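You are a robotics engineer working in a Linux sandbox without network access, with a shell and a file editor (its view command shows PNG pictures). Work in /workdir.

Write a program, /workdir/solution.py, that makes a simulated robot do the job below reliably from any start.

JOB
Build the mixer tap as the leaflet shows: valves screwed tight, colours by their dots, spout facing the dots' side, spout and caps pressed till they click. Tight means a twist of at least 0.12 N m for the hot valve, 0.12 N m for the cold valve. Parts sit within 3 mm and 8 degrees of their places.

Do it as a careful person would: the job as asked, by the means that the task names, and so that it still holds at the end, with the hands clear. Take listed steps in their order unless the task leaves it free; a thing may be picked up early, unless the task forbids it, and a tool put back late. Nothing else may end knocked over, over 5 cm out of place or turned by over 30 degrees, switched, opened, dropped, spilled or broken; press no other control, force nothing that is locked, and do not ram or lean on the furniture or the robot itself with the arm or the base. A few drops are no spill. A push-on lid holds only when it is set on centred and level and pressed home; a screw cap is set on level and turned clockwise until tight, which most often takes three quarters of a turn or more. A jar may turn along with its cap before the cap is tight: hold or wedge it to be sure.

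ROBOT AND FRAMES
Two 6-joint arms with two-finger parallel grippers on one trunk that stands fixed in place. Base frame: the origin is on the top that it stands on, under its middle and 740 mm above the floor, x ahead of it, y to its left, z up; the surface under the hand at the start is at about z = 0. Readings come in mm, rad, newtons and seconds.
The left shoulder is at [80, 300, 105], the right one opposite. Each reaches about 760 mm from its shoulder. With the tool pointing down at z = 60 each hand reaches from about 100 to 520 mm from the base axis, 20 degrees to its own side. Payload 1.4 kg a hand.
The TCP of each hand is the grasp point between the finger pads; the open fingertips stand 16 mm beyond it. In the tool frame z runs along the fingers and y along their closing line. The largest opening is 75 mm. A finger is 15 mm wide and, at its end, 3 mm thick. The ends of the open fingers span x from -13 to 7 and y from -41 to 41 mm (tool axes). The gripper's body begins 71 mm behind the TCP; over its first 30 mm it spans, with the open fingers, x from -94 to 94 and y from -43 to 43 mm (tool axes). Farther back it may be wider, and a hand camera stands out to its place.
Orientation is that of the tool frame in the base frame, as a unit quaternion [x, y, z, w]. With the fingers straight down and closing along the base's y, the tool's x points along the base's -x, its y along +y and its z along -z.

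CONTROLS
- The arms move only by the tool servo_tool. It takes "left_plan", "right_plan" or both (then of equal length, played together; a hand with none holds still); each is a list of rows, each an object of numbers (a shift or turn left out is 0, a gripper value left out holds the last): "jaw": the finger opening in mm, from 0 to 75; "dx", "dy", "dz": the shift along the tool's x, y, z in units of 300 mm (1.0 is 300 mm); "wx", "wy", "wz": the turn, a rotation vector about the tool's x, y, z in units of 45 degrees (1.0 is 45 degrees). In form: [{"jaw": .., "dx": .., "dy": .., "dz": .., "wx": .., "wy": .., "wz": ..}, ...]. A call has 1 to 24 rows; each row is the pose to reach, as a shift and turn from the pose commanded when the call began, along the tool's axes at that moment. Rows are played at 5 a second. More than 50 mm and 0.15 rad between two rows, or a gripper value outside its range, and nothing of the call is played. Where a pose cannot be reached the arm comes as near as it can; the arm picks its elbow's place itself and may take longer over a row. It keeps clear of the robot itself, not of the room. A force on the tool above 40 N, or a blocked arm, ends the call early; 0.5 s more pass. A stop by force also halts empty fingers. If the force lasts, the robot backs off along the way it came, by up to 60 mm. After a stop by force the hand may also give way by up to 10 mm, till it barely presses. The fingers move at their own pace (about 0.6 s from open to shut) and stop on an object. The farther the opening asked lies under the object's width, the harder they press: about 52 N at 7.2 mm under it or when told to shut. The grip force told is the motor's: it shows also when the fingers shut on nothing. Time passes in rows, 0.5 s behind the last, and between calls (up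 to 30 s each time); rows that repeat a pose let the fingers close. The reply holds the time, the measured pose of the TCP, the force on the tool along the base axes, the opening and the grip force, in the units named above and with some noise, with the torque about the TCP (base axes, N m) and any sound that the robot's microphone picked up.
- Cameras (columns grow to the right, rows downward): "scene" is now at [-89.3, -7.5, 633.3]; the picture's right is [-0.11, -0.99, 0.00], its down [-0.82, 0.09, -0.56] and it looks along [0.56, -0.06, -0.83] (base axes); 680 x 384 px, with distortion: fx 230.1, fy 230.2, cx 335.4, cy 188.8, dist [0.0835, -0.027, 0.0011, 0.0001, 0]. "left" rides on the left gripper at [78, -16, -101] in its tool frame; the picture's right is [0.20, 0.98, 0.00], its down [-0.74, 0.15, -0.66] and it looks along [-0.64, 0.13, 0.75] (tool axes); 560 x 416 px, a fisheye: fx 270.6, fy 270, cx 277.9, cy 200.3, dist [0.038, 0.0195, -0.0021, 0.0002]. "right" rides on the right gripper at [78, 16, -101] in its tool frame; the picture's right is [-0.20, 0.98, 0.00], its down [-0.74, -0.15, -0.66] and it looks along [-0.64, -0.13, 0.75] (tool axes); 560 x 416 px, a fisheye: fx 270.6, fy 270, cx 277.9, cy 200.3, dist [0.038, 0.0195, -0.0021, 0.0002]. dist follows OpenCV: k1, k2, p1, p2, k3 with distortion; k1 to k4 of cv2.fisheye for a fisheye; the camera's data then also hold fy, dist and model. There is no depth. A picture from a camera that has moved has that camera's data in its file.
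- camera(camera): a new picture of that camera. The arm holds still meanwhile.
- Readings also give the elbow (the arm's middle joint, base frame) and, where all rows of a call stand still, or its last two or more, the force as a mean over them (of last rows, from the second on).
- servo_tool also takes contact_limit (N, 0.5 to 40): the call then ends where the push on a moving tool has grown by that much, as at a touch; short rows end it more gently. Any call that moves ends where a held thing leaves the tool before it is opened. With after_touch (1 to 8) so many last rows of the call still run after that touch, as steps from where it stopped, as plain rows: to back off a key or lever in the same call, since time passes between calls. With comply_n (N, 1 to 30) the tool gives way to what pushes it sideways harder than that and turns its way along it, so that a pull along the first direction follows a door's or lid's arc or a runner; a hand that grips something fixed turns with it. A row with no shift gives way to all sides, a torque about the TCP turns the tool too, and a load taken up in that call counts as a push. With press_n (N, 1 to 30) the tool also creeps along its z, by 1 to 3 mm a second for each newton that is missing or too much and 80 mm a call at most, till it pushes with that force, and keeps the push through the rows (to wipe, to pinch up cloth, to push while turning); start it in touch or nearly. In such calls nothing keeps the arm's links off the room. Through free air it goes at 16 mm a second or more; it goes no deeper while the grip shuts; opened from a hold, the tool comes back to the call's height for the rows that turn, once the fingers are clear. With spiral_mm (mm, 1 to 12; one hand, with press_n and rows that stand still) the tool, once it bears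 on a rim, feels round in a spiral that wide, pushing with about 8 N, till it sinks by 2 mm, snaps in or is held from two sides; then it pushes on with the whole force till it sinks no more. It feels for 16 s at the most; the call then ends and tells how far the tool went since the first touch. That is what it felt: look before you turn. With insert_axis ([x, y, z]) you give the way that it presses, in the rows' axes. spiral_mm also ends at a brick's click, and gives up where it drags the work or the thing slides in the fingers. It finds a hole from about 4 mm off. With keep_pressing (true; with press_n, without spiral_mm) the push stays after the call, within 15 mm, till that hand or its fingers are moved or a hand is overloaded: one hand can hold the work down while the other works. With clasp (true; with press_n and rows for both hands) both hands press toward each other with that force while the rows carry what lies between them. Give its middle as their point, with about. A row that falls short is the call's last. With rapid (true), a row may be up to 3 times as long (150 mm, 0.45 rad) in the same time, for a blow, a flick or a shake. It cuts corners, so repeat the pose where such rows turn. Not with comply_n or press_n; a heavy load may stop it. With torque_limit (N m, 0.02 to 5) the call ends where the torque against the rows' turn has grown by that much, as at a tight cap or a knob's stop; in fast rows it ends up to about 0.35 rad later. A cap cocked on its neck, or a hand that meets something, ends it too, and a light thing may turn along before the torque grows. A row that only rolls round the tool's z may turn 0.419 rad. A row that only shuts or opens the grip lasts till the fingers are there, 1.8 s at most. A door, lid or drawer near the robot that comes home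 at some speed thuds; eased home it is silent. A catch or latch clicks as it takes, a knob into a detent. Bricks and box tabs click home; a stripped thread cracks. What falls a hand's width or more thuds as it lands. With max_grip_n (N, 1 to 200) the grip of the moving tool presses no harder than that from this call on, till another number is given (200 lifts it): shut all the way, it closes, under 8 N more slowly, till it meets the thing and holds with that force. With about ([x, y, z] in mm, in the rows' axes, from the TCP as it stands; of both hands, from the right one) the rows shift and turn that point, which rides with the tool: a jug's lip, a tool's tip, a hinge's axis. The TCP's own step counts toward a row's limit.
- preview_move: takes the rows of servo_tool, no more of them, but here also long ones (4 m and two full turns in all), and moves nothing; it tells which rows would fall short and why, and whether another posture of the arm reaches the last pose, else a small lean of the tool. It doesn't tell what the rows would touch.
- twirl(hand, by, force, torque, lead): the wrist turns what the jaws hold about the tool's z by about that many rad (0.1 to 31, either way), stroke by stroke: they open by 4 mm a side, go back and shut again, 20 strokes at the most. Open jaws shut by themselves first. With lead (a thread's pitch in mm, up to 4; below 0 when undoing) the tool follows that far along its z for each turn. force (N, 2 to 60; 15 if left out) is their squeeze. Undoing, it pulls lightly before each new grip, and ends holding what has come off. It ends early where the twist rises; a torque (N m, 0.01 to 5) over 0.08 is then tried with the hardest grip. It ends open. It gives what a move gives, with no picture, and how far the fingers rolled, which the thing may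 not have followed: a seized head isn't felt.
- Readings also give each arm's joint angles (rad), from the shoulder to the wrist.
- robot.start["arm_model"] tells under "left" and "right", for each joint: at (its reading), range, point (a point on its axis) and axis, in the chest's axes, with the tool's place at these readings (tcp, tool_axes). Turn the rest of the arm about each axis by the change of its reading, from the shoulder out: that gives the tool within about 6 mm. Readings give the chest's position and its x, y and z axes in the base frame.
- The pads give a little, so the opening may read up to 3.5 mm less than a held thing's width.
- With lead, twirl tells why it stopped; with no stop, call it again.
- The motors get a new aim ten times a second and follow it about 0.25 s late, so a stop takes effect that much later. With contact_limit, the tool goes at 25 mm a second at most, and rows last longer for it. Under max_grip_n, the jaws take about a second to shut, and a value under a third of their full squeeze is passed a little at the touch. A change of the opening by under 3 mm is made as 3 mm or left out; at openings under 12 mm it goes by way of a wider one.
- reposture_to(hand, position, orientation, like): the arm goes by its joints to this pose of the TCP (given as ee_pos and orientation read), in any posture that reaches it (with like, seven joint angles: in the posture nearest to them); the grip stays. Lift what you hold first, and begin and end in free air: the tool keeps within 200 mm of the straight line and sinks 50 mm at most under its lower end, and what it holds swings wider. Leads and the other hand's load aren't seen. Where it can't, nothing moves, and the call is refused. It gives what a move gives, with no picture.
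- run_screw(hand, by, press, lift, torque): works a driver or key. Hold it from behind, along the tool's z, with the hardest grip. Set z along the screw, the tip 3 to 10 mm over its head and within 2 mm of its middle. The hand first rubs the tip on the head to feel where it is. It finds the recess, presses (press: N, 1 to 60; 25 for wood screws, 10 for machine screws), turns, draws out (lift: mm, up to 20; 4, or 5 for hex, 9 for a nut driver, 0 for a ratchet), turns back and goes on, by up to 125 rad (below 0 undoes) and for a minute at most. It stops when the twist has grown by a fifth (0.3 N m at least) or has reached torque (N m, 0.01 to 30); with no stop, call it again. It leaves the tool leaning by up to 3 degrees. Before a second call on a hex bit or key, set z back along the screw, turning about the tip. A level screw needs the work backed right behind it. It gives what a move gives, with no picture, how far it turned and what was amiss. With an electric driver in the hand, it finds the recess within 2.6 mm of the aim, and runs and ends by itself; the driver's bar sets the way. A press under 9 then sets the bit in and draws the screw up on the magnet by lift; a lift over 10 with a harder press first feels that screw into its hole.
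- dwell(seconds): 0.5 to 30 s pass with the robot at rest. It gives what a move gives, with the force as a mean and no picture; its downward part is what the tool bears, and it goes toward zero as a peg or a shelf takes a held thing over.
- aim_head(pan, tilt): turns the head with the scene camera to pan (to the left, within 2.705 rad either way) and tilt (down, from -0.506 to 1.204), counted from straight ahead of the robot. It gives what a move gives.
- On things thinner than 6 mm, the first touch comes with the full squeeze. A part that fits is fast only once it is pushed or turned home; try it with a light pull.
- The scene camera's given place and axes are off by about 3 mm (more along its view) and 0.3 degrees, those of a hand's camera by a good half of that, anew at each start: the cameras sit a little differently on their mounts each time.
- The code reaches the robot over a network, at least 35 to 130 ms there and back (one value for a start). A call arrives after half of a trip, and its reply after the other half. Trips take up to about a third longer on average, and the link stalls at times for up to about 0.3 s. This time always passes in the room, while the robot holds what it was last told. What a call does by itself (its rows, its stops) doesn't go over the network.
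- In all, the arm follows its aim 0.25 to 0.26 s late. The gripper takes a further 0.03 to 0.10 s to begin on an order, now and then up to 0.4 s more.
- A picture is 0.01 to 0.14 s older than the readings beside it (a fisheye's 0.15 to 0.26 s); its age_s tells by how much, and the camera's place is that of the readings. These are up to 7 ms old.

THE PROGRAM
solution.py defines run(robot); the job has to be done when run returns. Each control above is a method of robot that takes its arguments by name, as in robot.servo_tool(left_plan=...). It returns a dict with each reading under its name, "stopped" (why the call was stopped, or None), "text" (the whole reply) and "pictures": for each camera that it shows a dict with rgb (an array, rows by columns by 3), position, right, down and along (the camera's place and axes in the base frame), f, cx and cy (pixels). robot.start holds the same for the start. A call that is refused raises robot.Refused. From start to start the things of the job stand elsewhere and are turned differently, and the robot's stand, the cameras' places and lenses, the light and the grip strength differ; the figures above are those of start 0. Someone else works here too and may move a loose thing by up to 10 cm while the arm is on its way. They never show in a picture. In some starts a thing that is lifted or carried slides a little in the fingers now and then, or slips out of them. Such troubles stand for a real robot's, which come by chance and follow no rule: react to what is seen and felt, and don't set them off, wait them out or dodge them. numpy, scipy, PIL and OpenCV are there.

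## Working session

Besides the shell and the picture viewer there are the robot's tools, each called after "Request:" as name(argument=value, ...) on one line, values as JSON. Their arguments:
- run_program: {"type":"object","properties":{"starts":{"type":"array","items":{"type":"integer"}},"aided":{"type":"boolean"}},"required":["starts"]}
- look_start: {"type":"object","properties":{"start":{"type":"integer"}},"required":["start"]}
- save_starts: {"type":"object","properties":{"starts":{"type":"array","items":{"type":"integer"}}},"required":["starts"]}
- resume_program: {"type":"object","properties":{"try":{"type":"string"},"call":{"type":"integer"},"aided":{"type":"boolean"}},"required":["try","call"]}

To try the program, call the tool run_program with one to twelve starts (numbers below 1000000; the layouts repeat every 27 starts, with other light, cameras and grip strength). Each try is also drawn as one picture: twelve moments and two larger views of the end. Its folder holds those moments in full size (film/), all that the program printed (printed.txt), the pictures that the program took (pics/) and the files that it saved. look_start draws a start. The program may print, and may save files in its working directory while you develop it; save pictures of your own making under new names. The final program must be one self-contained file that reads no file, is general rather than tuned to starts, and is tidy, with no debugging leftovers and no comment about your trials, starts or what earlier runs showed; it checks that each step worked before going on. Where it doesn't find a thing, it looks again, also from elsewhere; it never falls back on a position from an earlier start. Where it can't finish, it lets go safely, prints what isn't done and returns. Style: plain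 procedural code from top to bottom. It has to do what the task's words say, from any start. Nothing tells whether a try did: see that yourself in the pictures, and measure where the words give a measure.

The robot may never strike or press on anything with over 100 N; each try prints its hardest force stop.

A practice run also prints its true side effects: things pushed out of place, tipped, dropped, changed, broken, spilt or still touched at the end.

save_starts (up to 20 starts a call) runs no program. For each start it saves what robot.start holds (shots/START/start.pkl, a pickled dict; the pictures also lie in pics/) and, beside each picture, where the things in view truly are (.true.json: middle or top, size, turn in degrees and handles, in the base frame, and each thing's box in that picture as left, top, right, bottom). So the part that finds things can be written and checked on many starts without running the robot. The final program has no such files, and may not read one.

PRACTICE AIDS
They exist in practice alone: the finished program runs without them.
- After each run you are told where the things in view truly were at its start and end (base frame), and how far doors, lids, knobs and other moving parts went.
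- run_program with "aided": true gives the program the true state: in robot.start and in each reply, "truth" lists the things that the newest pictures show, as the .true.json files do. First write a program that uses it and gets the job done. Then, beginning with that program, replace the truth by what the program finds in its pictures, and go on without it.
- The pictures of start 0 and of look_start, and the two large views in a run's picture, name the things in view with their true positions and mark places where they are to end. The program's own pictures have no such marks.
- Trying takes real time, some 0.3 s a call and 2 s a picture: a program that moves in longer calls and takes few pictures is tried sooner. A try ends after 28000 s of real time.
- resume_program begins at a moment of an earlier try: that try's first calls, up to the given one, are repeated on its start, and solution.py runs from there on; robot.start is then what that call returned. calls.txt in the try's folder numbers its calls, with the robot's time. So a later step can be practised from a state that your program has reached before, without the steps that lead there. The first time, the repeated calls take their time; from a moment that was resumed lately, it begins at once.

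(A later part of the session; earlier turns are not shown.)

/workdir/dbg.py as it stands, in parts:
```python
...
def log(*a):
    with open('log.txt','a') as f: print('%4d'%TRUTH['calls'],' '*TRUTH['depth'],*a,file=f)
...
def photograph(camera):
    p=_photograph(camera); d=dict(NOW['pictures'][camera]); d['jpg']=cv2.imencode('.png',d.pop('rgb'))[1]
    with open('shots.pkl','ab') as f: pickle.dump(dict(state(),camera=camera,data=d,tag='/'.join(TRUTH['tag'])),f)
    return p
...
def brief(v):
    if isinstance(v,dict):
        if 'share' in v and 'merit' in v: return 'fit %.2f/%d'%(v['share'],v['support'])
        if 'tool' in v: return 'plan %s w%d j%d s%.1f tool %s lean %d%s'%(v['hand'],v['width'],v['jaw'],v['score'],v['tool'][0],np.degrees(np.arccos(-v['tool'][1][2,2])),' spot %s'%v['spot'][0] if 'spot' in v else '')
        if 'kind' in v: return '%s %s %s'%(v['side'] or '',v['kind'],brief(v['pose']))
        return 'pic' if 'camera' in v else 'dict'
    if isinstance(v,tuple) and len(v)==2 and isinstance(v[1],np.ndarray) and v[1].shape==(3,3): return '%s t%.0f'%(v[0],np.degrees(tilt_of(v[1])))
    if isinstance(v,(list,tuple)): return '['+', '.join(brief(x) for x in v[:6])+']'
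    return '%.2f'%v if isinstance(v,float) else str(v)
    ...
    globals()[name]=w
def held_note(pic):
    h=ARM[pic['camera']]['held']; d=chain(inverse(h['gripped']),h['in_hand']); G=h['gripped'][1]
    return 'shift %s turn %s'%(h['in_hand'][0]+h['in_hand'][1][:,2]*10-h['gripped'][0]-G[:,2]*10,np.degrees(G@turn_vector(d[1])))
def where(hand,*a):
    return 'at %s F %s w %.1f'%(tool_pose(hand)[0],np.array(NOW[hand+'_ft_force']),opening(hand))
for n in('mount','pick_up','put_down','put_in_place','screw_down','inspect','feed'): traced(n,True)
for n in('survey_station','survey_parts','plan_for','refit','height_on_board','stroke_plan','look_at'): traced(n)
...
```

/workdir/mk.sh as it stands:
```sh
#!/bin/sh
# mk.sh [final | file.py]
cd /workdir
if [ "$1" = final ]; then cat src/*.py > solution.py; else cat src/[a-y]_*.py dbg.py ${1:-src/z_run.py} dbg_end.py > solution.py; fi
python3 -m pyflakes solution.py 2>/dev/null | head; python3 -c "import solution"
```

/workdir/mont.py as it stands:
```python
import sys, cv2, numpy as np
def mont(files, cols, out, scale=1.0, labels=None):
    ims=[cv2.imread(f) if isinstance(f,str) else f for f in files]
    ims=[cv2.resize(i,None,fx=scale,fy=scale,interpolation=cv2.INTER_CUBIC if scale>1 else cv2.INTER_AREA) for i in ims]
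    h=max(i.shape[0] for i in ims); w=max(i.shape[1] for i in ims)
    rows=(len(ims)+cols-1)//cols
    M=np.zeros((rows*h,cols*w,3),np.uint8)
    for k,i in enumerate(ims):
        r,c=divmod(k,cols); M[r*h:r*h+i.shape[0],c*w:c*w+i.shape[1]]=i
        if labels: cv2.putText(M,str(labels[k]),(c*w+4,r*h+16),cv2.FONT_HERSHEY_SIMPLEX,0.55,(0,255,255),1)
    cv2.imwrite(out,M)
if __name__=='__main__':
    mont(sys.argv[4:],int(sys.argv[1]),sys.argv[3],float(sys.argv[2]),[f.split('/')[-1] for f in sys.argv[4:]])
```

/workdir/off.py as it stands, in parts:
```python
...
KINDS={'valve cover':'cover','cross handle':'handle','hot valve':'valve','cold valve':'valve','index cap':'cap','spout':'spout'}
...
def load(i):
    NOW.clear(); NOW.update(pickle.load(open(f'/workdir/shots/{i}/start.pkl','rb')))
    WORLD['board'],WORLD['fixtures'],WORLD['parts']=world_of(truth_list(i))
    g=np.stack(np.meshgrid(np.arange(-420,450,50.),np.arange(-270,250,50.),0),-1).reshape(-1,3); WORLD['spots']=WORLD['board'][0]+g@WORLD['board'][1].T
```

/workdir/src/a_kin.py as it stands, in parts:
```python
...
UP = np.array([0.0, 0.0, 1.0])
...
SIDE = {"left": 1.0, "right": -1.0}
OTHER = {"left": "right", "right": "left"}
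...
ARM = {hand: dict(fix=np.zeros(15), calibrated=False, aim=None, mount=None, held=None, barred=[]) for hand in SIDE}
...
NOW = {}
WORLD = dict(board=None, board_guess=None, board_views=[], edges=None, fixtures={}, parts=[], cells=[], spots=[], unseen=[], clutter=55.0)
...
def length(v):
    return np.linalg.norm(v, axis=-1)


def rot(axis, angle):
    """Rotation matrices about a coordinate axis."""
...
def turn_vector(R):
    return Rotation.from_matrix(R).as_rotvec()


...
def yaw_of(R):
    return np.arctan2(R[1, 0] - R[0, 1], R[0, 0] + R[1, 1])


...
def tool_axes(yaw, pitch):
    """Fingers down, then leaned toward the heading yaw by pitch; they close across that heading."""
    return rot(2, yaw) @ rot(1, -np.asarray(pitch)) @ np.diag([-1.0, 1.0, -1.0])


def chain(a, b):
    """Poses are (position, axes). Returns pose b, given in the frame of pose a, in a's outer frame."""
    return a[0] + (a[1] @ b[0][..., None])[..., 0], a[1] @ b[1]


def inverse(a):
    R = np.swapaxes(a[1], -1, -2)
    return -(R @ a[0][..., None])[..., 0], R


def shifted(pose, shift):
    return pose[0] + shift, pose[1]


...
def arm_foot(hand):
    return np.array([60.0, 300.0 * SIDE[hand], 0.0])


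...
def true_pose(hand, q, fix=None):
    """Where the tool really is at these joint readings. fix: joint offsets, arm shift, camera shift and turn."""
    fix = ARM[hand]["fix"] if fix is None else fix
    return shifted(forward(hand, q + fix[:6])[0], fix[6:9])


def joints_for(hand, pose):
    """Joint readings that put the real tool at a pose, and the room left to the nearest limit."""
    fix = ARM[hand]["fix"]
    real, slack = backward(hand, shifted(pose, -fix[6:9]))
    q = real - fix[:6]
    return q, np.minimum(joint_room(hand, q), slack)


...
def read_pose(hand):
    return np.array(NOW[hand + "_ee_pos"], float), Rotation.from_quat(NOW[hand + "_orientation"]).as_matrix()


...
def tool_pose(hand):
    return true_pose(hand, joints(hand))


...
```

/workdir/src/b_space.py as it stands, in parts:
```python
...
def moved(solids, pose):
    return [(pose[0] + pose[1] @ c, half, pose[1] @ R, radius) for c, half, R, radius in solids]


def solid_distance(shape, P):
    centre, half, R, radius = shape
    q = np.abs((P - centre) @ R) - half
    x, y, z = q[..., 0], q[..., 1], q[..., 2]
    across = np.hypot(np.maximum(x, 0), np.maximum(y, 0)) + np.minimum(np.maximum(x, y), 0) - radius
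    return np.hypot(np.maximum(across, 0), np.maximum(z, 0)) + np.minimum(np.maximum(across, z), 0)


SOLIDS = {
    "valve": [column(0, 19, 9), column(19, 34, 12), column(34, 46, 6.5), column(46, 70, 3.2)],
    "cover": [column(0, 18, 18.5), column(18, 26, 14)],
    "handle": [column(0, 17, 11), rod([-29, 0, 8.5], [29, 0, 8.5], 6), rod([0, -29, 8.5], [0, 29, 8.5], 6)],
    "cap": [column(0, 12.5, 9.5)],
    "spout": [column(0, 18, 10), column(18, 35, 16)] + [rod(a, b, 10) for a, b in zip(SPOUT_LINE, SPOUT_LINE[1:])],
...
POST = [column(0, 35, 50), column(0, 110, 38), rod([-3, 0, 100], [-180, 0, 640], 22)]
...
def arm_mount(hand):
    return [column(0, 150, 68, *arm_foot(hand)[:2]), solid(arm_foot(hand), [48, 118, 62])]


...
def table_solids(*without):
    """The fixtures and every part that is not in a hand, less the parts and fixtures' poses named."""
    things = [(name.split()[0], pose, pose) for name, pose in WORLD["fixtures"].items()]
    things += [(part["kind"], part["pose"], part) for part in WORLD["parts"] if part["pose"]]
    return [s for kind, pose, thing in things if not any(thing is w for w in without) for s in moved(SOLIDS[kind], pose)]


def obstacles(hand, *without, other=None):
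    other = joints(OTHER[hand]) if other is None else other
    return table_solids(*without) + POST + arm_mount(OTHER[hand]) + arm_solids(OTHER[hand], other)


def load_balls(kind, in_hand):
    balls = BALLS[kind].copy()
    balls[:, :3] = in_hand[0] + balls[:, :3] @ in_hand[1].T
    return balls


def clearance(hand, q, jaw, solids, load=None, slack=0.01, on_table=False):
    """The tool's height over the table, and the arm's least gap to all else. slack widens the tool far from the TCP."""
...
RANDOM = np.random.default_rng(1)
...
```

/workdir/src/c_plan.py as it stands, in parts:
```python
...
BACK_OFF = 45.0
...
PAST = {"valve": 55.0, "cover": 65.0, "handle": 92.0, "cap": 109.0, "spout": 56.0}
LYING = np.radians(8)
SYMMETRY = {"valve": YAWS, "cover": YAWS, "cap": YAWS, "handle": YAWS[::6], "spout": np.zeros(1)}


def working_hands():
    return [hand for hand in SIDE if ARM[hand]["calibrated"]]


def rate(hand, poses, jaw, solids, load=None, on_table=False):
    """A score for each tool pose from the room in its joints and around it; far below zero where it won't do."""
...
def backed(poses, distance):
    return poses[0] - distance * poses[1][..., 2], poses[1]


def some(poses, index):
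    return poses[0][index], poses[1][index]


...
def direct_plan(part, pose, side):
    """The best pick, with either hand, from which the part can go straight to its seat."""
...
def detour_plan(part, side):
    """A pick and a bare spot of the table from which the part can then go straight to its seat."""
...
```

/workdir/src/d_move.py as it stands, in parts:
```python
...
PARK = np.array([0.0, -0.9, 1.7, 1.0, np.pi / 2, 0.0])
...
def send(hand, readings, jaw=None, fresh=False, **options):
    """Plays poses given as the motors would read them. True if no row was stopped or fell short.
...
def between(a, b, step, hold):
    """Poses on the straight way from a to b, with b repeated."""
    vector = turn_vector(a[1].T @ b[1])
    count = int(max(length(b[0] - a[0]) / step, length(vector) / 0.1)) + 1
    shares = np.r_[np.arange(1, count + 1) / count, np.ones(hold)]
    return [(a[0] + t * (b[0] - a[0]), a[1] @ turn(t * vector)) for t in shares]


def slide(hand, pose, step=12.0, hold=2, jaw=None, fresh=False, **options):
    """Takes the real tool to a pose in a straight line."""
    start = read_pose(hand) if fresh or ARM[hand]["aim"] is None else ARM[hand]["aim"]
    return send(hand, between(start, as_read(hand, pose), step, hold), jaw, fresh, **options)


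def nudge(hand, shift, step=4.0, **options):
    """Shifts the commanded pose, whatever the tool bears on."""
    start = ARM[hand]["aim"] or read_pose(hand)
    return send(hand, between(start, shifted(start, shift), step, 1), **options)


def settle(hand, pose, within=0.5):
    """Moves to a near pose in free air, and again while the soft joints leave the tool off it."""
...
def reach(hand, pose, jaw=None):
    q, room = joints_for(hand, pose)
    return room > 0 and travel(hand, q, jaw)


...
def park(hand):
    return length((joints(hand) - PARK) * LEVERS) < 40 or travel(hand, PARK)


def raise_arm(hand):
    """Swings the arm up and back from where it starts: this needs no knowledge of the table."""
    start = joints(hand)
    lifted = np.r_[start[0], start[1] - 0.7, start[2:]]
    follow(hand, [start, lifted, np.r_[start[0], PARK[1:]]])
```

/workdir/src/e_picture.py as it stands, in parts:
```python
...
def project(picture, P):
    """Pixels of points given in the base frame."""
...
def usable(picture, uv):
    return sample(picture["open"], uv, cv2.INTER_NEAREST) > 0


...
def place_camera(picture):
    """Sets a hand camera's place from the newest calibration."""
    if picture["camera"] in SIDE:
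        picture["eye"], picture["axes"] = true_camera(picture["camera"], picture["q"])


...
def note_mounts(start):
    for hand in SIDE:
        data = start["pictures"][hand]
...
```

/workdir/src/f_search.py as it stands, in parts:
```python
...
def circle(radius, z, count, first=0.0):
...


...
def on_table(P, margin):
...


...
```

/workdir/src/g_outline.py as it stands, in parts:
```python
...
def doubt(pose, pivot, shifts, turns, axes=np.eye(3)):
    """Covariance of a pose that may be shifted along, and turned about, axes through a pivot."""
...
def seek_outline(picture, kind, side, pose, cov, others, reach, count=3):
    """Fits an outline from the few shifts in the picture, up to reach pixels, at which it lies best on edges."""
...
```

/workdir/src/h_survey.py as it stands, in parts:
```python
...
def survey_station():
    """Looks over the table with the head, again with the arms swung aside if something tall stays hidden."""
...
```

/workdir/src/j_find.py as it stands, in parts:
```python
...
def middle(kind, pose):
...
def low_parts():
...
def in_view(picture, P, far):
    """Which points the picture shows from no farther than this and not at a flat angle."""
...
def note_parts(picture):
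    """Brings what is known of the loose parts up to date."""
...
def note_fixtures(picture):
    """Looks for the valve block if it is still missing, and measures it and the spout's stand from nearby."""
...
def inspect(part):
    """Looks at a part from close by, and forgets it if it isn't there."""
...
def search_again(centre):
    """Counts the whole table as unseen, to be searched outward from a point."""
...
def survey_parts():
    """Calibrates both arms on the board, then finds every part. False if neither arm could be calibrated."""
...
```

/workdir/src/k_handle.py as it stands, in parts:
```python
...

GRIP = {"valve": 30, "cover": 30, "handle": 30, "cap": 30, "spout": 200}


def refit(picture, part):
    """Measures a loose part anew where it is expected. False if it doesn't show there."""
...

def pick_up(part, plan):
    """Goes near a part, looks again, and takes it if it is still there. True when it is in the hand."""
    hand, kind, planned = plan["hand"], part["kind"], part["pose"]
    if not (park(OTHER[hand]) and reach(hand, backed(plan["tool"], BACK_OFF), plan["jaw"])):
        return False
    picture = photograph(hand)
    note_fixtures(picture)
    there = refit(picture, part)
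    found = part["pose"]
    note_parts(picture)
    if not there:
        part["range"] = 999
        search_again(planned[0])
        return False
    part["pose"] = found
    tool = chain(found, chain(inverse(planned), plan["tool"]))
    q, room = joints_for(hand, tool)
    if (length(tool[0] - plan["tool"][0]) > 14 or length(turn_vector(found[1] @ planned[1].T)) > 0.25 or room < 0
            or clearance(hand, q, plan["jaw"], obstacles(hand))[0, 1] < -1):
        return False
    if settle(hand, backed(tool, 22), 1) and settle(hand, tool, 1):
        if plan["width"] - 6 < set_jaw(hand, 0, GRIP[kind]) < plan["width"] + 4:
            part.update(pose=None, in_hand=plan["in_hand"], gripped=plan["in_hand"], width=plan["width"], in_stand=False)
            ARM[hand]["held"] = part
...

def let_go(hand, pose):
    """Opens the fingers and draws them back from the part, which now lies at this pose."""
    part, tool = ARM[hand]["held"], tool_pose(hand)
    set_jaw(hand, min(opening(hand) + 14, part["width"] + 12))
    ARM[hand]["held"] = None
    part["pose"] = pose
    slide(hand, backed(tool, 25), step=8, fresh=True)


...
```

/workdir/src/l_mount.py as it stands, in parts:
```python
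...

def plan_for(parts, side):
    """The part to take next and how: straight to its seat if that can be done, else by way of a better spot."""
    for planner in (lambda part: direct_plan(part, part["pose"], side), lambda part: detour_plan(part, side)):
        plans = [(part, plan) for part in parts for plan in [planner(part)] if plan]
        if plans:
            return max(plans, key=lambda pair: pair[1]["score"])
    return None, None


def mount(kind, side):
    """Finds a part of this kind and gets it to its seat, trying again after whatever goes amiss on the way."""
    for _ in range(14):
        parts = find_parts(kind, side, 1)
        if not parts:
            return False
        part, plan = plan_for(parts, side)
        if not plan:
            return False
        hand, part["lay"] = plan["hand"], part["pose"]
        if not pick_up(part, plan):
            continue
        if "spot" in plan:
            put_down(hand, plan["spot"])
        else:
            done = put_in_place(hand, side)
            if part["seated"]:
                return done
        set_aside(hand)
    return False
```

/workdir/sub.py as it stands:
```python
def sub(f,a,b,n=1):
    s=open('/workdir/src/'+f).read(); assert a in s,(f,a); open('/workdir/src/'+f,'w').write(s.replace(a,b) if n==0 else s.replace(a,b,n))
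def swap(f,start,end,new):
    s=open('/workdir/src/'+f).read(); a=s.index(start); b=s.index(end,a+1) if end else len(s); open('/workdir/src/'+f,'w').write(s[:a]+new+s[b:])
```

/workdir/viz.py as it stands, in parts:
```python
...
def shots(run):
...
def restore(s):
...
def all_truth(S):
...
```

```bash
cd /workdir && cat > c1.py <<'E'
from viz import *
from multiprocessing import Pool
def one(run):
    S=shots(run); out=[]
    T=all_truth(S[:12]); 
    last=S[-1]
    for s in S:
        if s['camera']=='scene' or s['arm'][s['camera']]['held']: continue
        p=restore(s)
        for h in SIDE: ARM[h]['fix']=last['arm'][h]['fix']
        place_camera(p); b=last['world']['board']
        F=dict(board=b,block=chain(b,(np.array([-250.,90,0]),np.eye(3))),stand=chain(b,(np.array([200.,150,0]),np.eye(3))))
        for name,pose in F.items():
            if length(pose[0]-p['eye'])>420 or not usable(p,project(p,pose[0][None]+20*UP))[0]: continue
            others=table_solids(WORLD['fixtures'].get(name))
            fit=seek_outline(p,name,None,pose,doubt(pose,true_pose(p['camera'],p['q'])[0],5,1),others,16)
            if fit['share']>0.55 and fit['support']>35:
                out.append(dict(call=s['call'],tag=s['tag'],hand=p['camera'],q=p['q'],name=name,fit=fit,seen=chain(inverse((p['eye'],p['axes'])),fit['pose']),pose=pose))
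    pickle.dump((out,last['arm'],last['world']),open(f'/workdir/runs/{run}/fx.pkl','wb')); return len(out)
if __name__=='__main__':
    with Pool(2) as P: print(P.map(one,['028_start%d'%i for i in (1,2,3,5,7,9)]))
E
OMP_NUM_THREADS=1 timeout 570 python3 c1.py; cat > c2.py <<'E'
from viz import *
for i in (2,5,3):
    out,arm,world=pickle.load(open(f'/workdir/runs/028_start{i}/fx.pkl','rb'))
    for h in SIDE: ARM[h].update(arm[h])
    for o in out:
        if o['name']!='block' or o['fit']['support']<55: continue
        tcp=true_pose(o['hand'],o['q'])[0]; f=o['fit']['pose']
        print(i,o['call'],o['hand'],o['tag'][-12:],'%.2f/%d'%(o['fit']['share'],o['fit']['support']),'r%d z%d'%(length((tcp-arm_foot(o['hand']))[:2]),tcp[2]),'err',f[0]-o['pose'][0],np.degrees(turn_vector(f[1]@o['pose'][1].T)))
E
python3 c2.py
```

```text
[62, 56, 60, 31, 99, 50]
2 30 left ts/calibrate 0.71/102 r247 z147 err [0.74 0.34 1.21] [ 0.05 -0.27  0.  ]
2 37 right ts/calibrate 0.79/115 r542 z153 err [-1.97 -2.39  0.4 ] [-0.27  0.23  0.01]
2 57 left pect/look_at 0.80/74 r426 z89 err [-0.16 -0.08 -0.11] [ 0.37 -0.07 -0.13]
2 66 left arts/look_at 0.65/95 r303 z133 err [-3.83 -1.92  2.29] [-0.24  0.21  0.25]
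2 104 left arts/look_at 0.65/81 r332 z119 err [ 1.15  1.31 -0.1 ] [0.55 0.1  0.01]
2 136 left arts/look_at 0.73/89 r518 z120 err [ 0.95 -1.98  0.83] [-0.08 -0.7  -0.26]
2 148 left arts/look_at 0.76/60 r547 z134 err [ 0.8  -0.17  2.36] [ 0.01  0.12 -0.2 ]
2 215 left e/screw_down 0.73/92 r326 z130 err [-0.87 -3.34  1.34] [-0.95  0.29 -0.23]
2 254 left e/screw_down 0.65/95 r326 z125 err [-1.59 -1.74  0.99] [-0.25  0.57 -0.11]
2 258 left ount/pick_up 0.71/78 r556 z53 err [1.47 1.52 0.49] [ 0.1  -0.45  0.25]
2 268 left pect/look_at 0.76/101 r577 z73 err [0.96 0.98 1.95] [-0.23 -0.57  0.07]
2 271 left ount/pick_up 0.77/87 r577 z51 err [ 0.74 -0.54  0.78] [ 0.09 -0.47 -0.39]
2 281 left pect/look_at 0.74/91 r577 z78 err [ 0.62 -0.46  1.15] [-0.62 -0.32  0.05]
5 24 left ts/calibrate 0.78/113 r281 z143 err [ 1.56  0.42 -2.27] [ 0.12  0.05 -0.09]
5 58 left pect/look_at 0.82/104 r496 z92 err [-0.07  0.3  -0.9 ] [-0.27  0.26 -0.08]
5 71 left ount/pick_up 0.78/112 r547 z51 err [-0.3  -0.6   0.33] [-0.22 -0.06 -0.07]
5 84 left ount/pick_up 0.62/68 r552 z48 err [0.06 1.46 0.89] [0.07 0.04 0.11]
5 95 left ount/pick_up 0.62/64 r544 z55 err [ 0.33 -0.65  0.8 ] [-0.05  0.09 -0.06]
5 156 left e/screw_down 0.82/120 r371 z131 err [-0.33 -0.84 -2.44] [-0.31  0.34 -0.13]
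5 191 left e/screw_down 0.78/113 r368 z126 err [ 0.25 -1.79 -2.53] [ 0.01  0.14 -0.22]
5 193 left ount/pick_up 0.79/91 r591 z52 err [ 0.38  1.86 -0.59] [ 0.11 -0.19  0.17]
5 201 left pect/look_at 0.79/65 r609 z86 err [0.12 0.17 0.79] [-0.05 -0.06 -0.3 ]
3 16 left ts/calibrate 0.71/70 r230 z149 err [ 1.2   0.16 -1.03] [0.26 0.12 0.05]
3 30 left ts/calibrate 0.68/92 r231 z149 err [ 2.48 -1.17 -1.86] [ 0.14  0.16 -0.11]
3 54 left arts/look_at 0.63/91 r235 z128 err [ 0.44 -1.05 -0.74] [-0.18  0.33 -0.1 ]
3 65 left arts/look_at 0.69/83 r326 z113 err [-2.12 -0.16  2.21] [ 0.1  -0.02 -0.02]
3 70 left arts/look_at 0.68/56 r301 z113 err [ 1.46  0.09 -1.9 ] [-0.18  0.08 -0.  ]
3 75 left arts/look_at 0.66/73 r274 z117 err [-1.46 -0.53 -1.61] [0.12 0.38 0.29]
3 146 left arts/look_at 0.67/72 r462 z121 err [0.07 1.3  0.16] [-0.08 -0.2   0.08]
3 158 left arts/look_at 0.70/91 r406 z125 err [0.58 0.72 0.74] [ 0.36  0.07 -0.13]
3 162 left ount/pick_up 0.64/66 r256 z51 err [-0.27  2.33 -0.3 ] [ 0.71 -0.13  0.35]
3 184 left ount/pick_up 0.63/62 r236 z48 err [-4.13  2.18 -0.33] [ 0.35 -0.5  -0.14]
3 211 left e/screw_down 0.60/79 r257 z130 err [-1.6  -0.19  2.28] [-0.65  0.07  0.16]
3 245 left e/screw_down 0.64/94 r255 z124 err [ 1.69  0.02 -1.1 ] [ 0.36  0.18 -0.  ]
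```

```bash
cd /workdir && cat > c2.py <<'E'
from viz import *
for i in (1,2,3,5,7,9):
    out,arm,world=pickle.load(open(f'/workdir/runs/028_start{i}/fx.pkl','rb'))
    for h in SIDE: ARM[h].update(arm[h])
    E=np.array([np.r_[o['fit']['pose'][0]-o['pose'][0],o['fit']['share']] for o in out if o['name']=='stand'])
    print(i,len(E),E.mean(0),E.std(0))
    S=shots(f'028_start{i}'); last=None
    for s in S:
        w=s['world']
        if 'stand' in w['fixtures'] and w['board']:
            v=tuple(np.round(np.r_[chain(inverse(w['board']),w['fixtures']['stand'])[0],chain(inverse(w['board']),w['fixtures'].get('block',w['board']))[0]]).astype(int).tolist())
            if v!=last and s['call']>45: print('   ',s['call'],v,end=''); last=v
    print()
E
python3 c2.py
```

```text
1 8 [-0.75 -2.13 -0.57  0.65] [1.18 2.46 1.24 0.07]
    46 (204, 148, 0, -239, 89, 0)    51 (203, 148, 0, -239, 88, 0)    55 (201, 150, -1, -249, 89, -1)    58 (201, 150, -1, -248, 87, -3)    74 (204, 155, 0, -248, 87, -3)    365 (203, 148, -1, -248, 87, -3)    430 (203, 148, -1, -252, 85, -4)
2 9 [ 0.01 -1.35 -0.97  0.66] [2.08 1.05 3.18 0.09]
    48 (201, 142, 0, -234, 86, 0)    51 (201, 142, 0, -235, 86, 0)    57 (201, 151, 1, -246, 90, 1)    60 (201, 151, 1, -249, 90, 0)    86 (201, 150, -1, -249, 90, 0)    104 (202, 149, -1, -249, 90, 0)    124 (203, 149, -1, -249, 90, 0)    268 (203, 149, -1, -252, 89, 1)    271 (203, 149, -1, -251, 90, 2)    281 (203, 149, -1, -250, 91, 1)
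3 10 [-2.4   0.46 -1.58  0.7 ] [2.18 1.75 1.65 0.14]
    47 (200, 149, 0, -249, 98, 0)    49 (200, 149, 0, -249, 99, 0)    54 (200, 149, -2, -251, 91, -1)    67 (200, 149, -2, -248, 89, 2)    83 (200, 151, -2, -248, 89, 2)    110 (203, 145, -2, -248, 89, 2)    113 (202, 146, -2, -248, 89, 2)    125 (203, 146, -2, -248, 89, 2)
5 1 [-7.18  0.88 -3.64  0.63] [0. 0. 0. 0.]
    48 (198, 145, 0, -251, 85, 0)    50 (198, 146, 0, -251, 85, 0)    58 (202, 152, 1, -250, 87, -1)    62 (202, 152, 1, -250, 90, -1)    201 (202, 152, 1, -252, 89, -1)
7 22 [-3.84 -1.53 -1.54  0.66] [2.94 2.17 2.87 0.09]
    48 (205, 141, 0, -245, 92, 0)    53 (205, 140, 0, -245, 92, 0)    56 (205, 140, 0, -245, 91, 0)    59 (205, 148, 1, -251, 89, -1)    70 (205, 148, 1, -250, 91, -1)    81 (205, 148, 1, -250, 88, -1)    252 (205, 148, 1, -251, 90, -1)    321 (201, 153, 4, -251, 90, -1)    442 (204, 144, 4, -251, 90, -1)    450 (205, 150, 1, -251, 90, -1)    635 (205, 150, 1, -250, 90, 0)    644 (205, 150, 1, -251, 92, 1)
9 6 [-1.2  -1.49  0.13  0.7 ] [1.26 1.42 2.65 0.12]
    47 (200, 147, 0, -243, 91, 0)    50 (200, 146, 0, -243, 91, 0)    59 (200, 150, 1, -246, 90, 0)    63 (200, 150, 1, -250, 88, -2)    80 (200, 150, 1, -253, 90, -2)    94 (200, 150, 1, -251, 90, -2)
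```

```bash
cd /workdir && python3 - <<'E'
from sub import *
s=open('src/c_plan.py').read().rstrip('\n')
s+='''


def drag_shifts(part):
    """Shifts along which a part can slide over the table, and how much handier each would leave it."""
    balls, shifts = load_balls(part["kind"], part["pose"]), np.vstack([circle(r, 0, 24) for r in (20, 45, 80, 120)])
    P = balls[:, :3] + np.linspace(0, 1, 13)[:, None, None, None] * shifts[:, None]
    solids = table_solids(part) + POST + arm_mount("left") + arm_mount("right")
    gap = (np.min([solid_distance(shape, P) for shape in solids], 0) - balls[:, 3]).min(2)
    out = np.min([length(P.mean(2) - arm_foot(hand)) for hand in working_hands()], 0)
    handy = np.minimum(gap, 45) / 20 - np.maximum(out - 430, 0) / 60
    free = (gap >= np.minimum(gap[0] - 0.5, 8)).all(0) & on_table(P[-1].mean(1), 70)
    return shifts[free], (handy[-1] - handy[0])[free]


def drag_plan(part):
    """A way to set the fingertips on top of a part and draw it to where it is easier to take."""
    kind, (foot, axes), count = part["kind"], part["pose"], 3000
    top = foot + CROWN[kind] * axes[:, 2] + 11 * UP * (kind == "valve")
    shifts, gains = drag_shifts(part)
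    best = None
    for hand in working_hands() if len(shifts) else ():
        solids, way = obstacles(hand, part, other=PARK), top - arm_foot(hand)
        lean = RANDOM.uniform(0, 1.2, count)
        R = tool_axes(np.arctan2(way[1], way[0]) + RANDOM.normal(0, 0.5, count), lean) @ rot(2, RANDOM.uniform(-2, 2, count))
        corners = TIPS @ R.transpose(0, 2, 1)
        weights = np.exp(-corners[..., 2:] / 1.5)
        tools = top - (corners * weights).sum(1) / weights.sum(1), R
        straddle = length(np.cross(R[..., 1], np.cross(UP, axes[:, 2]))) * (kind == "valve")
        score = rate(hand, shifted(tools, -4 * UP), DRAG_JAW, solids) - lean - 2 * straddle
        for pose, share in ((shifted(tools, 4 * UP), 0), (over(tools), 0.3)):
            k = np.nonzero(score > -50)[0]
            rating = rate(hand, some(pose, k), DRAG_JAW, solids + moved(SOLIDS[kind], part["pose"]))
            score[k] += np.where(rating < -50, -99, rating * share)
        for k in np.argsort(-score)[:12]:
            ends = [rate(hand, (tools[0][k] + t * shifts, np.tile(R[k], (len(shifts), 1, 1))), DRAG_JAW, solids) for t in (0.3, 0.6, 1)]
            value = score[k] + gains + 0.3 * np.min(ends, 0)
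            if value.max() > (best["score"] if best else -20):
                best = dict(hand=hand, tool=some(tools, k), jaw=DRAG_JAW, score=value.max(), shift=shifts[value.argmax()], gain=gains[value.argmax()])
    return best


'''
open('src/c_plan.py','w').write(s)
sub('c_plan.py','''LYING = np.radians(8)
''','''LYING = np.radians(8)
# A part is dragged with the corners of the fingertips set on it, this far along its axis.
DRAG_JAW = 8.0
TIPS = np.array([(x, y, 16.0) for x in (-10, 4) for y in (-5.5, 5.5)])
CROWN = {"valve": 27.0, "cover": 26.0, "handle": 17.0, "cap": 12.5}
''')
sub('c_plan.py','''def some(poses''','''def over(poses):
    return shifted(backed(poses, 25), 22 * UP)


def some(poses''')
sub('k_handle.py','''def let_go(''','''def drag(part, plan):
    """Goes near a part, looks again, bears lightly on its top with the fingertips and draws it along."""
    hand, planned = plan["hand"], part["pose"]
    if not (park(OTHER[hand]) and reach(hand, over(plan["tool"]), plan["jaw"]) and still_there(part, hand)):
        return
    shift = middle(part["kind"], part["pose"]) - middle(part["kind"], planned)
    tool = shifted(plan["tool"], shift)
    if length(shift) < 12 and settle(hand, shifted(tool, 12 * UP), 1) and settle(hand, shifted(tool, 4 * UP), 1):
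        start, down = ARM[hand]["aim"], (read_pose(hand)[1].T @ -UP).tolist()
        stroke = between(start, shifted(start, plan["shift"]), 7, 0)
        send(hand, [start] * 7 + stroke, press_n=PRESS, insert_axis=down)
        part["pose"] = shifted(part["pose"], plan["shift"])
    nudge(hand, 15 * UP, 8)
    slide(hand, over(tool_pose(hand)), fresh=True)
    part["range"] = 999


def let_go(''')
swap('k_handle.py','def pick_up(','    tool = chain(found','''def still_there(part, hand):
    """Looks once more before a part is touched, and measures it anew if it shows well enough for that."""
    picture, before = photograph(hand), part["pose"]
    note_fixtures(picture)
    there = not in_view(picture, load_balls(part["kind"], before)[:, :3], 400).mean() > 0.45 or refit(picture, part)
    found = part["pose"]
    note_parts(picture)
    if there:
        part["pose"] = found
    else:
        part["range"] = 999
        search_again(before[0])
    return there and any(part is other for other in WORLD["parts"])


def pick_up(part, plan):
    """Goes near a part, looks again, and takes it if it is still there. True when it is in the hand."""
    hand, kind, planned = plan["hand"], part["kind"], part["pose"]
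    if not (park(OTHER[hand]) and reach(hand, backed(plan["tool"], BACK_OFF), plan["jaw"]) and still_there(part, hand)):
        return False
    found = part["pose"]
''')
sub('k_handle.py','''"spout": 200}
''','''"spout": 200}
PRESS = 3
''')
s=open('dbg.py').read()
s=s.replace("""        if 'tool' in v: return""","""        if 'shift' in v: return 'plan %s drag s%.1f g%.1f tool %s lean %d y_z %.2f shift %s'%(v['hand'],v['score'],v['gain'],v['tool'][0],np.degrees(np.arccos(-v['tool'][1][2,2])),v['tool'][1][2,1],v['shift'])
        if 'tool' in v: return""").replace("for n in('mount','pick_up',","for n in('mount','drag','pick_up',")
s=s.replace("def held_note","""_set_jaw=set_jaw
def set_jaw(hand,jaw,force=200):
    w=_set_jaw(hand,jaw,force)
    if jaw==0 and 'screw_down' not in TRUTH['tag']: log('grip %.1f'%w,where(hand))
    return w
def true_of(kind): return [(t['centre'],t['yaw'],t['tilt']) for t in NOW.get('truth',[]) if KINDS.get(t['name'])==kind]
def held_note""")
open('dbg.py','w').write(s)
E
cat > p2.py <<'E'
from off import *
from multiprocessing import Pool
def one(i):
    load(i)
    for h in SIDE: ARM[h]['calibrated']=True
    b=WORLD['board']; out=[]
    for p in WORLD['parts']:
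        side=p['side'] or ('hot' if p['kind']!='spout' else None)
        c=middle(p['kind'],p['pose']); r=min(length((c-arm_foot(h))[:2]) for h in SIDE)
        d=direct_plan(p,p['pose'],side)
        if d:
            if d['score']<-2.5: out.append('%s r%d direct %.1f'%(p['kind'],r,d['score']))
            continue
        loc=(c-b[0])@b[1]
        s='%s r%d b(%d,%d)'%(p['kind'],r,loc[0],loc[1])
        for n in range(4):
            e=direct_plan(p,p['pose'],side) or detour_plan(p,side)
            s+=' [%s]'%('%sw%d %.1f'%('~'*('spot' in e),e['width'],e['score']) if e else 'NONE')
            if e and e['score']>-3.5: break
            t=time.time(); g=drag_plan(p)
            if not g: s+=' NODRAG'; break
            s+=' drag(%d,%d) l%d s%.1f g%.1f'%(*(g['shift']@b[1])[:2],np.degrees(np.arccos(-g['tool'][1][2,2])),g['score'],g['gain']); p['pose']=shifted(p['pose'],g['shift'])
        out.append(s)
    return '%d: '%i+'\n    '.join(out)
if __name__=='__main__':
    with Pool(2) as P:
        for l in P.imap(one,map(int,sys.argv[1:]) if sys.argv[1:] else range(27)): print(l,flush=True)
E
OMP_NUM_THREADS=1 timeout 570 python3 p2.py
```

```text
0: handle r713 b(-372,208) [NONE] drag(-31,-115) l64 s-0.6 g1.0 [NONE] drag(31,-115) l37 s0.9 g1.5 [w57 -0.5]
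    valve r456 b(-179,34) [~w10 -3.4]
    valve r502 b(-264,18) [~w24 -3.1]
1: valve r345 b(-176,21) [~w24 -2.2]
    valve r422 b(-336,-24) [~w24 -1.9]
2: valve r431 b(-212,18) [~w24 -2.1]
    valve r588 b(-329,124) [~w18 -4.3] drag(-69,-39) l33 s-0.3 g1.8 [~w24 -4.1] drag(59,-103) l28 s0.3 g1.7 [w24 -2.9]
3: cap r133 b(424,81) [~w19 -2.0]
    valve r505 b(-336,97) [NONE] drag(-40,-69) l7 s0.8 g1.6 [~w24 -2.4]
4: valve r428 b(-96,133) [~w24 -2.5]
    valve r577 b(-253,132) [NONE] drag(69,39) l29 s2.0 g3.0 [~w24 -2.8]
5: valve r546 b(-196,133) [NONE] drag(80,0) l28 s1.1 g1.9 [w24 -1.5]
    valve r623 b(-311,142) [NONE] drag(77,20) l42 s0.5 g1.6 [~w24 -2.7]
6: valve r510 b(-140,125) [~w24 -2.8]
    valve r687 b(-246,268) [NONE] drag(0,-80) l52 s-1.0 g1.3 [w24 -2.9]
7: 
8: cover r685 b(281,230) [NONE] NODRAG
    valve r361 direct -2.6
9: valve r572 direct -3.2
10: valve r501 b(-254,156) [~w24 -2.6]
    valve r541 b(-346,139) [~w24 -2.6]
11: valve r382 direct -2.9
12: valve r345 b(-157,72) [~w18 -2.7]
13: handle r666 b(-369,191) [NONE] drag(-31,-115) l40 s-0.1 g0.6 [w57 -0.8]
    valve r463 b(-303,-29) [~w24 -2.2]
14: 
15: valve r558 b(-263,136) [NONE] drag(22,38) l39 s0.5 g1.6 [~w24 -2.7]
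16: cap r731 b(290,-8) [NONE] drag(-84,-84) l60 s0.5 g1.8 [w19 -0.5]
    valve r281 b(-263,42) [~w18 -2.8]
17: valve r466 b(-74,126) [~w24 -2.2]
    valve r565 b(-222,170) [~w24 -2.7]
18: valve r526 b(-125,172) [~w24 -2.5]
    valve r593 b(-297,154) [~w24 -3.5]
19: valve r291 b(-158,75) [~w18 -2.7]
20: valve r602 b(-263,154) [~w10 -4.1] drag(120,0) l37 s1.8 g2.5 [~w24 -2.6]
    valve r359 direct -3.1
21: valve r479 b(-165,126) [~w18 -2.8]
22: 
23: valve r309 b(-47,112) [~w24 -2.0]
    valve r411 direct -2.9
24: valve r369 b(-201,34) [~w18 -2.8]
    valve r336 b(-217,-79) [~w24 -2.2]
25: valve r546 b(-159,179) [~w24 -2.6]
    valve r588 b(-273,165) [~w10 -4.4] drag(0,20) l39 s-1.0 g0.3 [w24 -3.0]
26: valve r454 b(-163,126) [~w18 -4.1] drag(43,-11) l13 s0.9 g1.6 [~w24 -2.1]
    valve r602 b(-275,232) [~w24 -4.2] drag(103,-60) l25 s0.5 g1.8 [w24 -1.6]
```

```bash
cd /workdir && cat > p4.py <<'E'
from off import *
load(8)
for h in SIDE: ARM[h]['calibrated']=True
part=[p for p in WORLD['parts'] if p['kind']=='cover' and p['pose'][0][0]>700][0]
b=WORLD['board']; print({k:chain(inverse(b),v)[0] for k,v in WORLD['fixtures'].items()}, np.degrees(yaw_of(chain(inverse(b),WORLD['fixtures']['leaflet'])[1])))
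sh,g=drag_shifts(part); print(len(sh), (sh@b[1])[np.argsort(-g)[:5]], np.sort(-g)[:5])
hand='right'; spout=[p for p in WORLD['parts'] if p['kind']=='spout'][0]
for hh in (26,12):
  for wo in ((),(spout,),(WORLD['fixtures']['leaflet'],)):
    count=60000; top=part['pose'][0]+hh*UP
    solids, way = obstacles(hand, part,*wo, other=PARK), top - arm_foot(hand)
    lean = RANDOM.uniform(0, 1.4, count); yaw=RANDOM.uniform(-1.5,1.5,count); roll=RANDOM.uniform(-3,3,count)
    R = tool_axes(np.arctan2(way[1], way[0]) + yaw, lean) @ rot(2,roll)
    corners = TIPS @ R.transpose(0, 2, 1); weights = np.exp(-corners[..., 2:] / 1.5)
    tools = top - (corners * weights).sum(1) / weights.sum(1), R
    q,room=joints_for(hand,tools); k=room>0.012
    gap=clearance(hand,q[k],8,solids).min(1); i=np.argsort(-gap)[:3]
    print(hh,len(wo),k.sum(),(gap>1).sum(),gap[i],np.degrees(np.c_[yaw,lean,roll][k][i]).round().tolist())
E
python3 p4.py
```

```text
{'board': array([0., 0., 0.]), 'block': array([-250.,   90.,    0.]), 'stand': array([200. , 149.5,   0. ]), 'wall': array([  0., 480.,   0.]), 'leaflet': array([-12.84, 309.35,   0.  ])} 0.0
77 [[  31.06 -115.91    0.  ]
 [  20.71  -77.27    0.  ]
 [  -0.   -120.      0.  ]
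 [  60.   -103.92    0.  ]
 [  40.    -69.28    0.  ]] [-0.92 -0.65 -0.54 -0.42 -0.32]
26 0 8254 28 [6.42 6.15 5.54] [[-22.0, 53.0, 8.0], [33.0, 56.0, 115.0], [28.0, 50.0, 117.0]]
26 1 8181 1442 [25.42 25.4  25.39] [[-0.0, 50.0, 46.0], [3.0, 52.0, 44.0], [38.0, 52.0, -49.0]]
26 1 8191 154 [11.85 11.52 11.41] [[-22.0, 42.0, -138.0], [-39.0, 59.0, 25.0], [-28.0, 55.0, 7.0]]
12 0 8357 1 [2.15 0.47 0.32] [[-22.0, 52.0, 5.0], [-20.0, 53.0, -2.0], [-21.0, 53.0, -1.0]]
12 1 8426 656 [11.43 11.43 11.43] [[-0.0, 49.0, 40.0], [-3.0, 48.0, 37.0], [4.0, 49.0, 42.0]]
12 1 8235 75 [10.06  9.88  9.51] [[-11.0, 40.0, -113.0], [-18.0, 43.0, -126.0], [-11.0, 41.0, -111.0]]
```

View /workdir/shots/8/pics/000_scene.png

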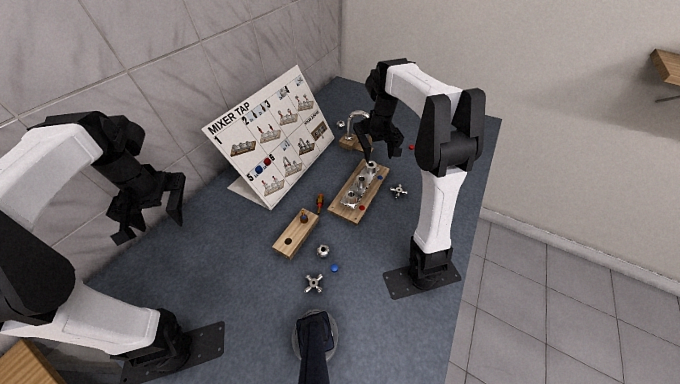

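```bash
cd /workdir && python3 - <<'E'
from sub import *
sub('c_plan.py','''def over(poses):
    return shifted(backed(poses, 25), 22 * UP)


''','')
sub('c_plan.py','over(tools)','shifted(tools, 26 * UP)')
sub('k_handle.py','over(plan["tool"])','shifted(plan["tool"], 26 * UP)')
sub('k_handle.py','slide(hand, over(tool_pose(hand)), fresh=True)','slide(hand, shifted(tool_pose(hand), 15 * UP), fresh=True)')
sub('c_plan.py','def drag_plan(part):','def drag_plan(part, count=4000):')
sub('c_plan.py','kind, (foot, axes), count = part["kind"], part["pose"], 3000','kind, (foot, axes) = part["kind"], part["pose"]')
sub('c_plan.py','''gain=gains[value.argmax()])
    return best
''','''gain=gains[value.argmax()])
    return best if best or count > 50000 else drag_plan(part, 5 * count)
''')
swap('l_mount.py','def plan_for','def mount','''def plan_for(parts, side):
    """The part to take next and how: straight to its seat, by way of a better spot, or first dragged out of a tight place."""
    tight = []
    for planner in (lambda part: direct_plan(part, part["pose"], side), lambda part: detour_plan(part, side), drag_plan):
        plans = [(part, plan) for part in parts for plan in [planner(part)] if plan]
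        for part, plan in sorted(plans, key=lambda pair: -pair[1]["score"]):
            if plan["gain"] > 0.3 if "gain" in plan else plan["score"] > -3.3:
                return part, plan
            tight.append((part, plan))
    return tight[0] if tight else (None, None)


''')
sub('l_mount.py','''        if not pick_up(part, plan):
''','''        if "shift" in plan:
            drag(part, plan)
            continue
        if not pick_up(part, plan):
''')
E
OMP_NUM_THREADS=1 python3 p2.py 8 16; cat > e1.py <<'E'
def run(robot):
    NOW.update(robot.start, robot=robot)
    note_mounts(robot.start)
    for hand in SIDE: raise_arm(hand)
    if not (survey_station() and survey_parts()): return
    with open('state_valve_hot.pkl','wb') as f: pickle.dump((ARM,WORLD,TRUTH['calls']),f)
    log('mount valve hot')
    for part in low_parts():
        for n in range(4):
            if not any(part is p for p in WORLD['parts']): log('LOST'); break
            _,plan=plan_for([part],part['side'] or 'hot')
            if not plan or 'shift' not in plan: break
            log('before',true_of(part['kind'])); drag(part,plan); inspect(part); log('after',true_of(part['kind']))
E
./mk.sh e1.py
```

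```text
8: cover r685 b(281,230) [NONE] drag(-20,0) l56 s-2.5 g-0.1 [NONE] drag(19,5) l52 s-2.2 g0.1 [NONE] drag(-19,-5) l55 s-2.6 g-0.1 [NONE] drag(19,-5) l51 s-2.5 g0.2
    valve r361 direct -2.6
16: cap r731 b(290,-8) [NONE] drag(-103,-59) l60 s0.5 g2.0 [w19 -0.5]
    valve r281 b(-263,42) [~w18 -2.8]
```

Request:
run_program(starts=[16,5,0], aided=true)

```text
start 16: the program ran to its end; ended at 262 s after 98 calls; force stops 0; side effects: none; picture: runs/029_start16/film.png
truly, at the start (base frame, mm): valve cover middle [304.0, 135.0, 13.0], turned 114.0 degrees; cross handle middle [195.0, -82.0, 9.0], turned 60.0 degrees; valve cover middle [452.0, -170.0, 13.0], turned -93.0 degrees; cross handle middle [537.0, -182.0, 9.0], turned 174.0 degrees; hot valve middle [234.0, -4.0, 11.0], turned 163.0 degrees; index cap middle [730.0, -6.0, 6.0], turned 115.0 degrees; cold valve middle [177.0, 44.0, 11.0], turned 161.0 degrees; index cap middle [89.0, -43.0, 6.0], turned 135.0 degrees; spout middle [640.0, 107.0, 88.0], turned 0.0 degrees; tap leaflet middle [487.0, 354.0, 133.0], turned 1.0 degrees
truly, at the end (base frame, mm): valve cover middle [304.0, 135.0, 13.0], turned 114.0 degrees; cross handle middle [195.0, -82.0, 9.0], turned 60.0 degrees; valve cover middle [452.0, -170.0, 13.0], turned -93.0 degrees; cross handle middle [537.0, -182.0, 9.0], turned 174.0 degrees; hot valve middle [234.0, -4.0, 11.0], turned 163.0 degrees; index cap middle [723.0, -13.0, 6.0], turned 119.0 degrees; cold valve middle [176.0, 43.0, 11.0], turned 162.0 degrees; index cap middle [89.0, -43.0, 6.0], turned 135.0 degrees; spout middle [640.0, 107.0, 88.0], turned 0.0 degrees; tap leaflet middle [487.0, 354.0, 133.0], turned 1.0 degrees

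start 5: the program ran to its end; ended at 513 s after 177 calls; force stops 0; side effects: none; picture: runs/029_start5/film.png
truly, at the start (base frame, mm): valve cover middle [341.0, 299.0, 13.0], turned 10.0 degrees; cross handle middle [475.0, 79.0, 9.0], turned 20.0 degrees; valve cover middle [224.0, 160.0, 13.0], turned 119.0 degrees; cross handle middle [133.0, 69.0, 9.0], turned 62.0 degrees; hot valve middle [596.0, 191.0, 11.0], turned -158.0 degrees; index cap middle [115.0, -181.0, 6.0], turned -25.0 degrees; cold valve middle [683.0, 266.0, 11.0], turned 22.0 degrees; index cap middle [707.0, 403.0, 6.0], turned 100.0 degrees; spout middle [295.0, -69.0, 88.0], turned -135.0 degrees; tap leaflet middle [605.0, -81.0, 133.0], turned -127.0 degrees
truly, at the end (base frame, mm): valve cover middle [341.0, 299.0, 13.0], turned 10.0 degrees; cross handle middle [475.0, 79.0, 9.0], turned 20.0 degrees; valve cover middle [224.0, 160.0, 13.0], turned 119.0 degrees; cross handle middle [133.0, 69.0, 9.0], turned 62.0 degrees; hot valve middle [596.0, 191.0, 11.0], turned -158.0 degrees; index cap middle [115.0, -181.0, 6.0], turned -25.0 degrees; cold valve middle [688.0, 254.0, 11.0], turned -60.0 degrees; index cap middle [707.0, 403.0, 6.0], turned 100.0 degrees; spout middle [295.0, -69.0, 88.0], turned -135.0 degrees; tap leaflet middle [605.0, -81.0, 133.0], turned -127.0 degrees

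start 0: the program ran to its end; ended at 269 s after 97 calls; force stops 0; side effects: none; picture: runs/029_start0/film.png
truly, at the start (base frame, mm): valve cover middle [269.0, 278.0, 13.0], turned -43.0 degrees; cross handle middle [773.0, 263.0, 9.0], turned 146.0 degrees; valve cover middle [363.0, 332.0, 13.0], turned 164.0 degrees; cross handle middle [153.0, 114.0, 9.0], turned 32.0 degrees; hot valve middle [514.0, 249.0, 11.0], turned -153.0 degrees; index cap middle [148.0, -147.0, 6.0], turned 49.0 degrees; cold valve middle [562.0, 321.0, 11.0], turned -90.0 degrees; index cap middle [496.0, 410.0, 6.0], turned -43.0 degrees; spout middle [295.0, -69.0, 88.0], turned -135.0 degrees; tap leaflet middle [565.0, 35.0, 133.0], turned -139.0 degrees
truly, at the end (base frame, mm): valve cover middle [269.0, 278.0, 13.0], turned -43.0 degrees; cross handle middle [615.0, 406.0, 9.0], turned 151.0 degrees; valve cover middle [363.0, 332.0, 13.0], turned 164.0 degrees; cross handle middle [153.0, 114.0, 9.0], turned 32.0 degrees; hot valve middle [514.0, 249.0, 11.0], turned -153.0 degrees; index cap middle [148.0, -147.0, 6.0], turned 49.0 degrees; cold valve middle [562.0, 321.0, 11.0], turned -90.0 degrees; index cap middle [496.0, 410.0, 6.0], turned -43.0 degrees; spout middle [295.0, -69.0, 88.0], turned -135.0 degrees; tap leaflet middle [565.0, 35.0, 133.0], turned -139.0 degrees
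```

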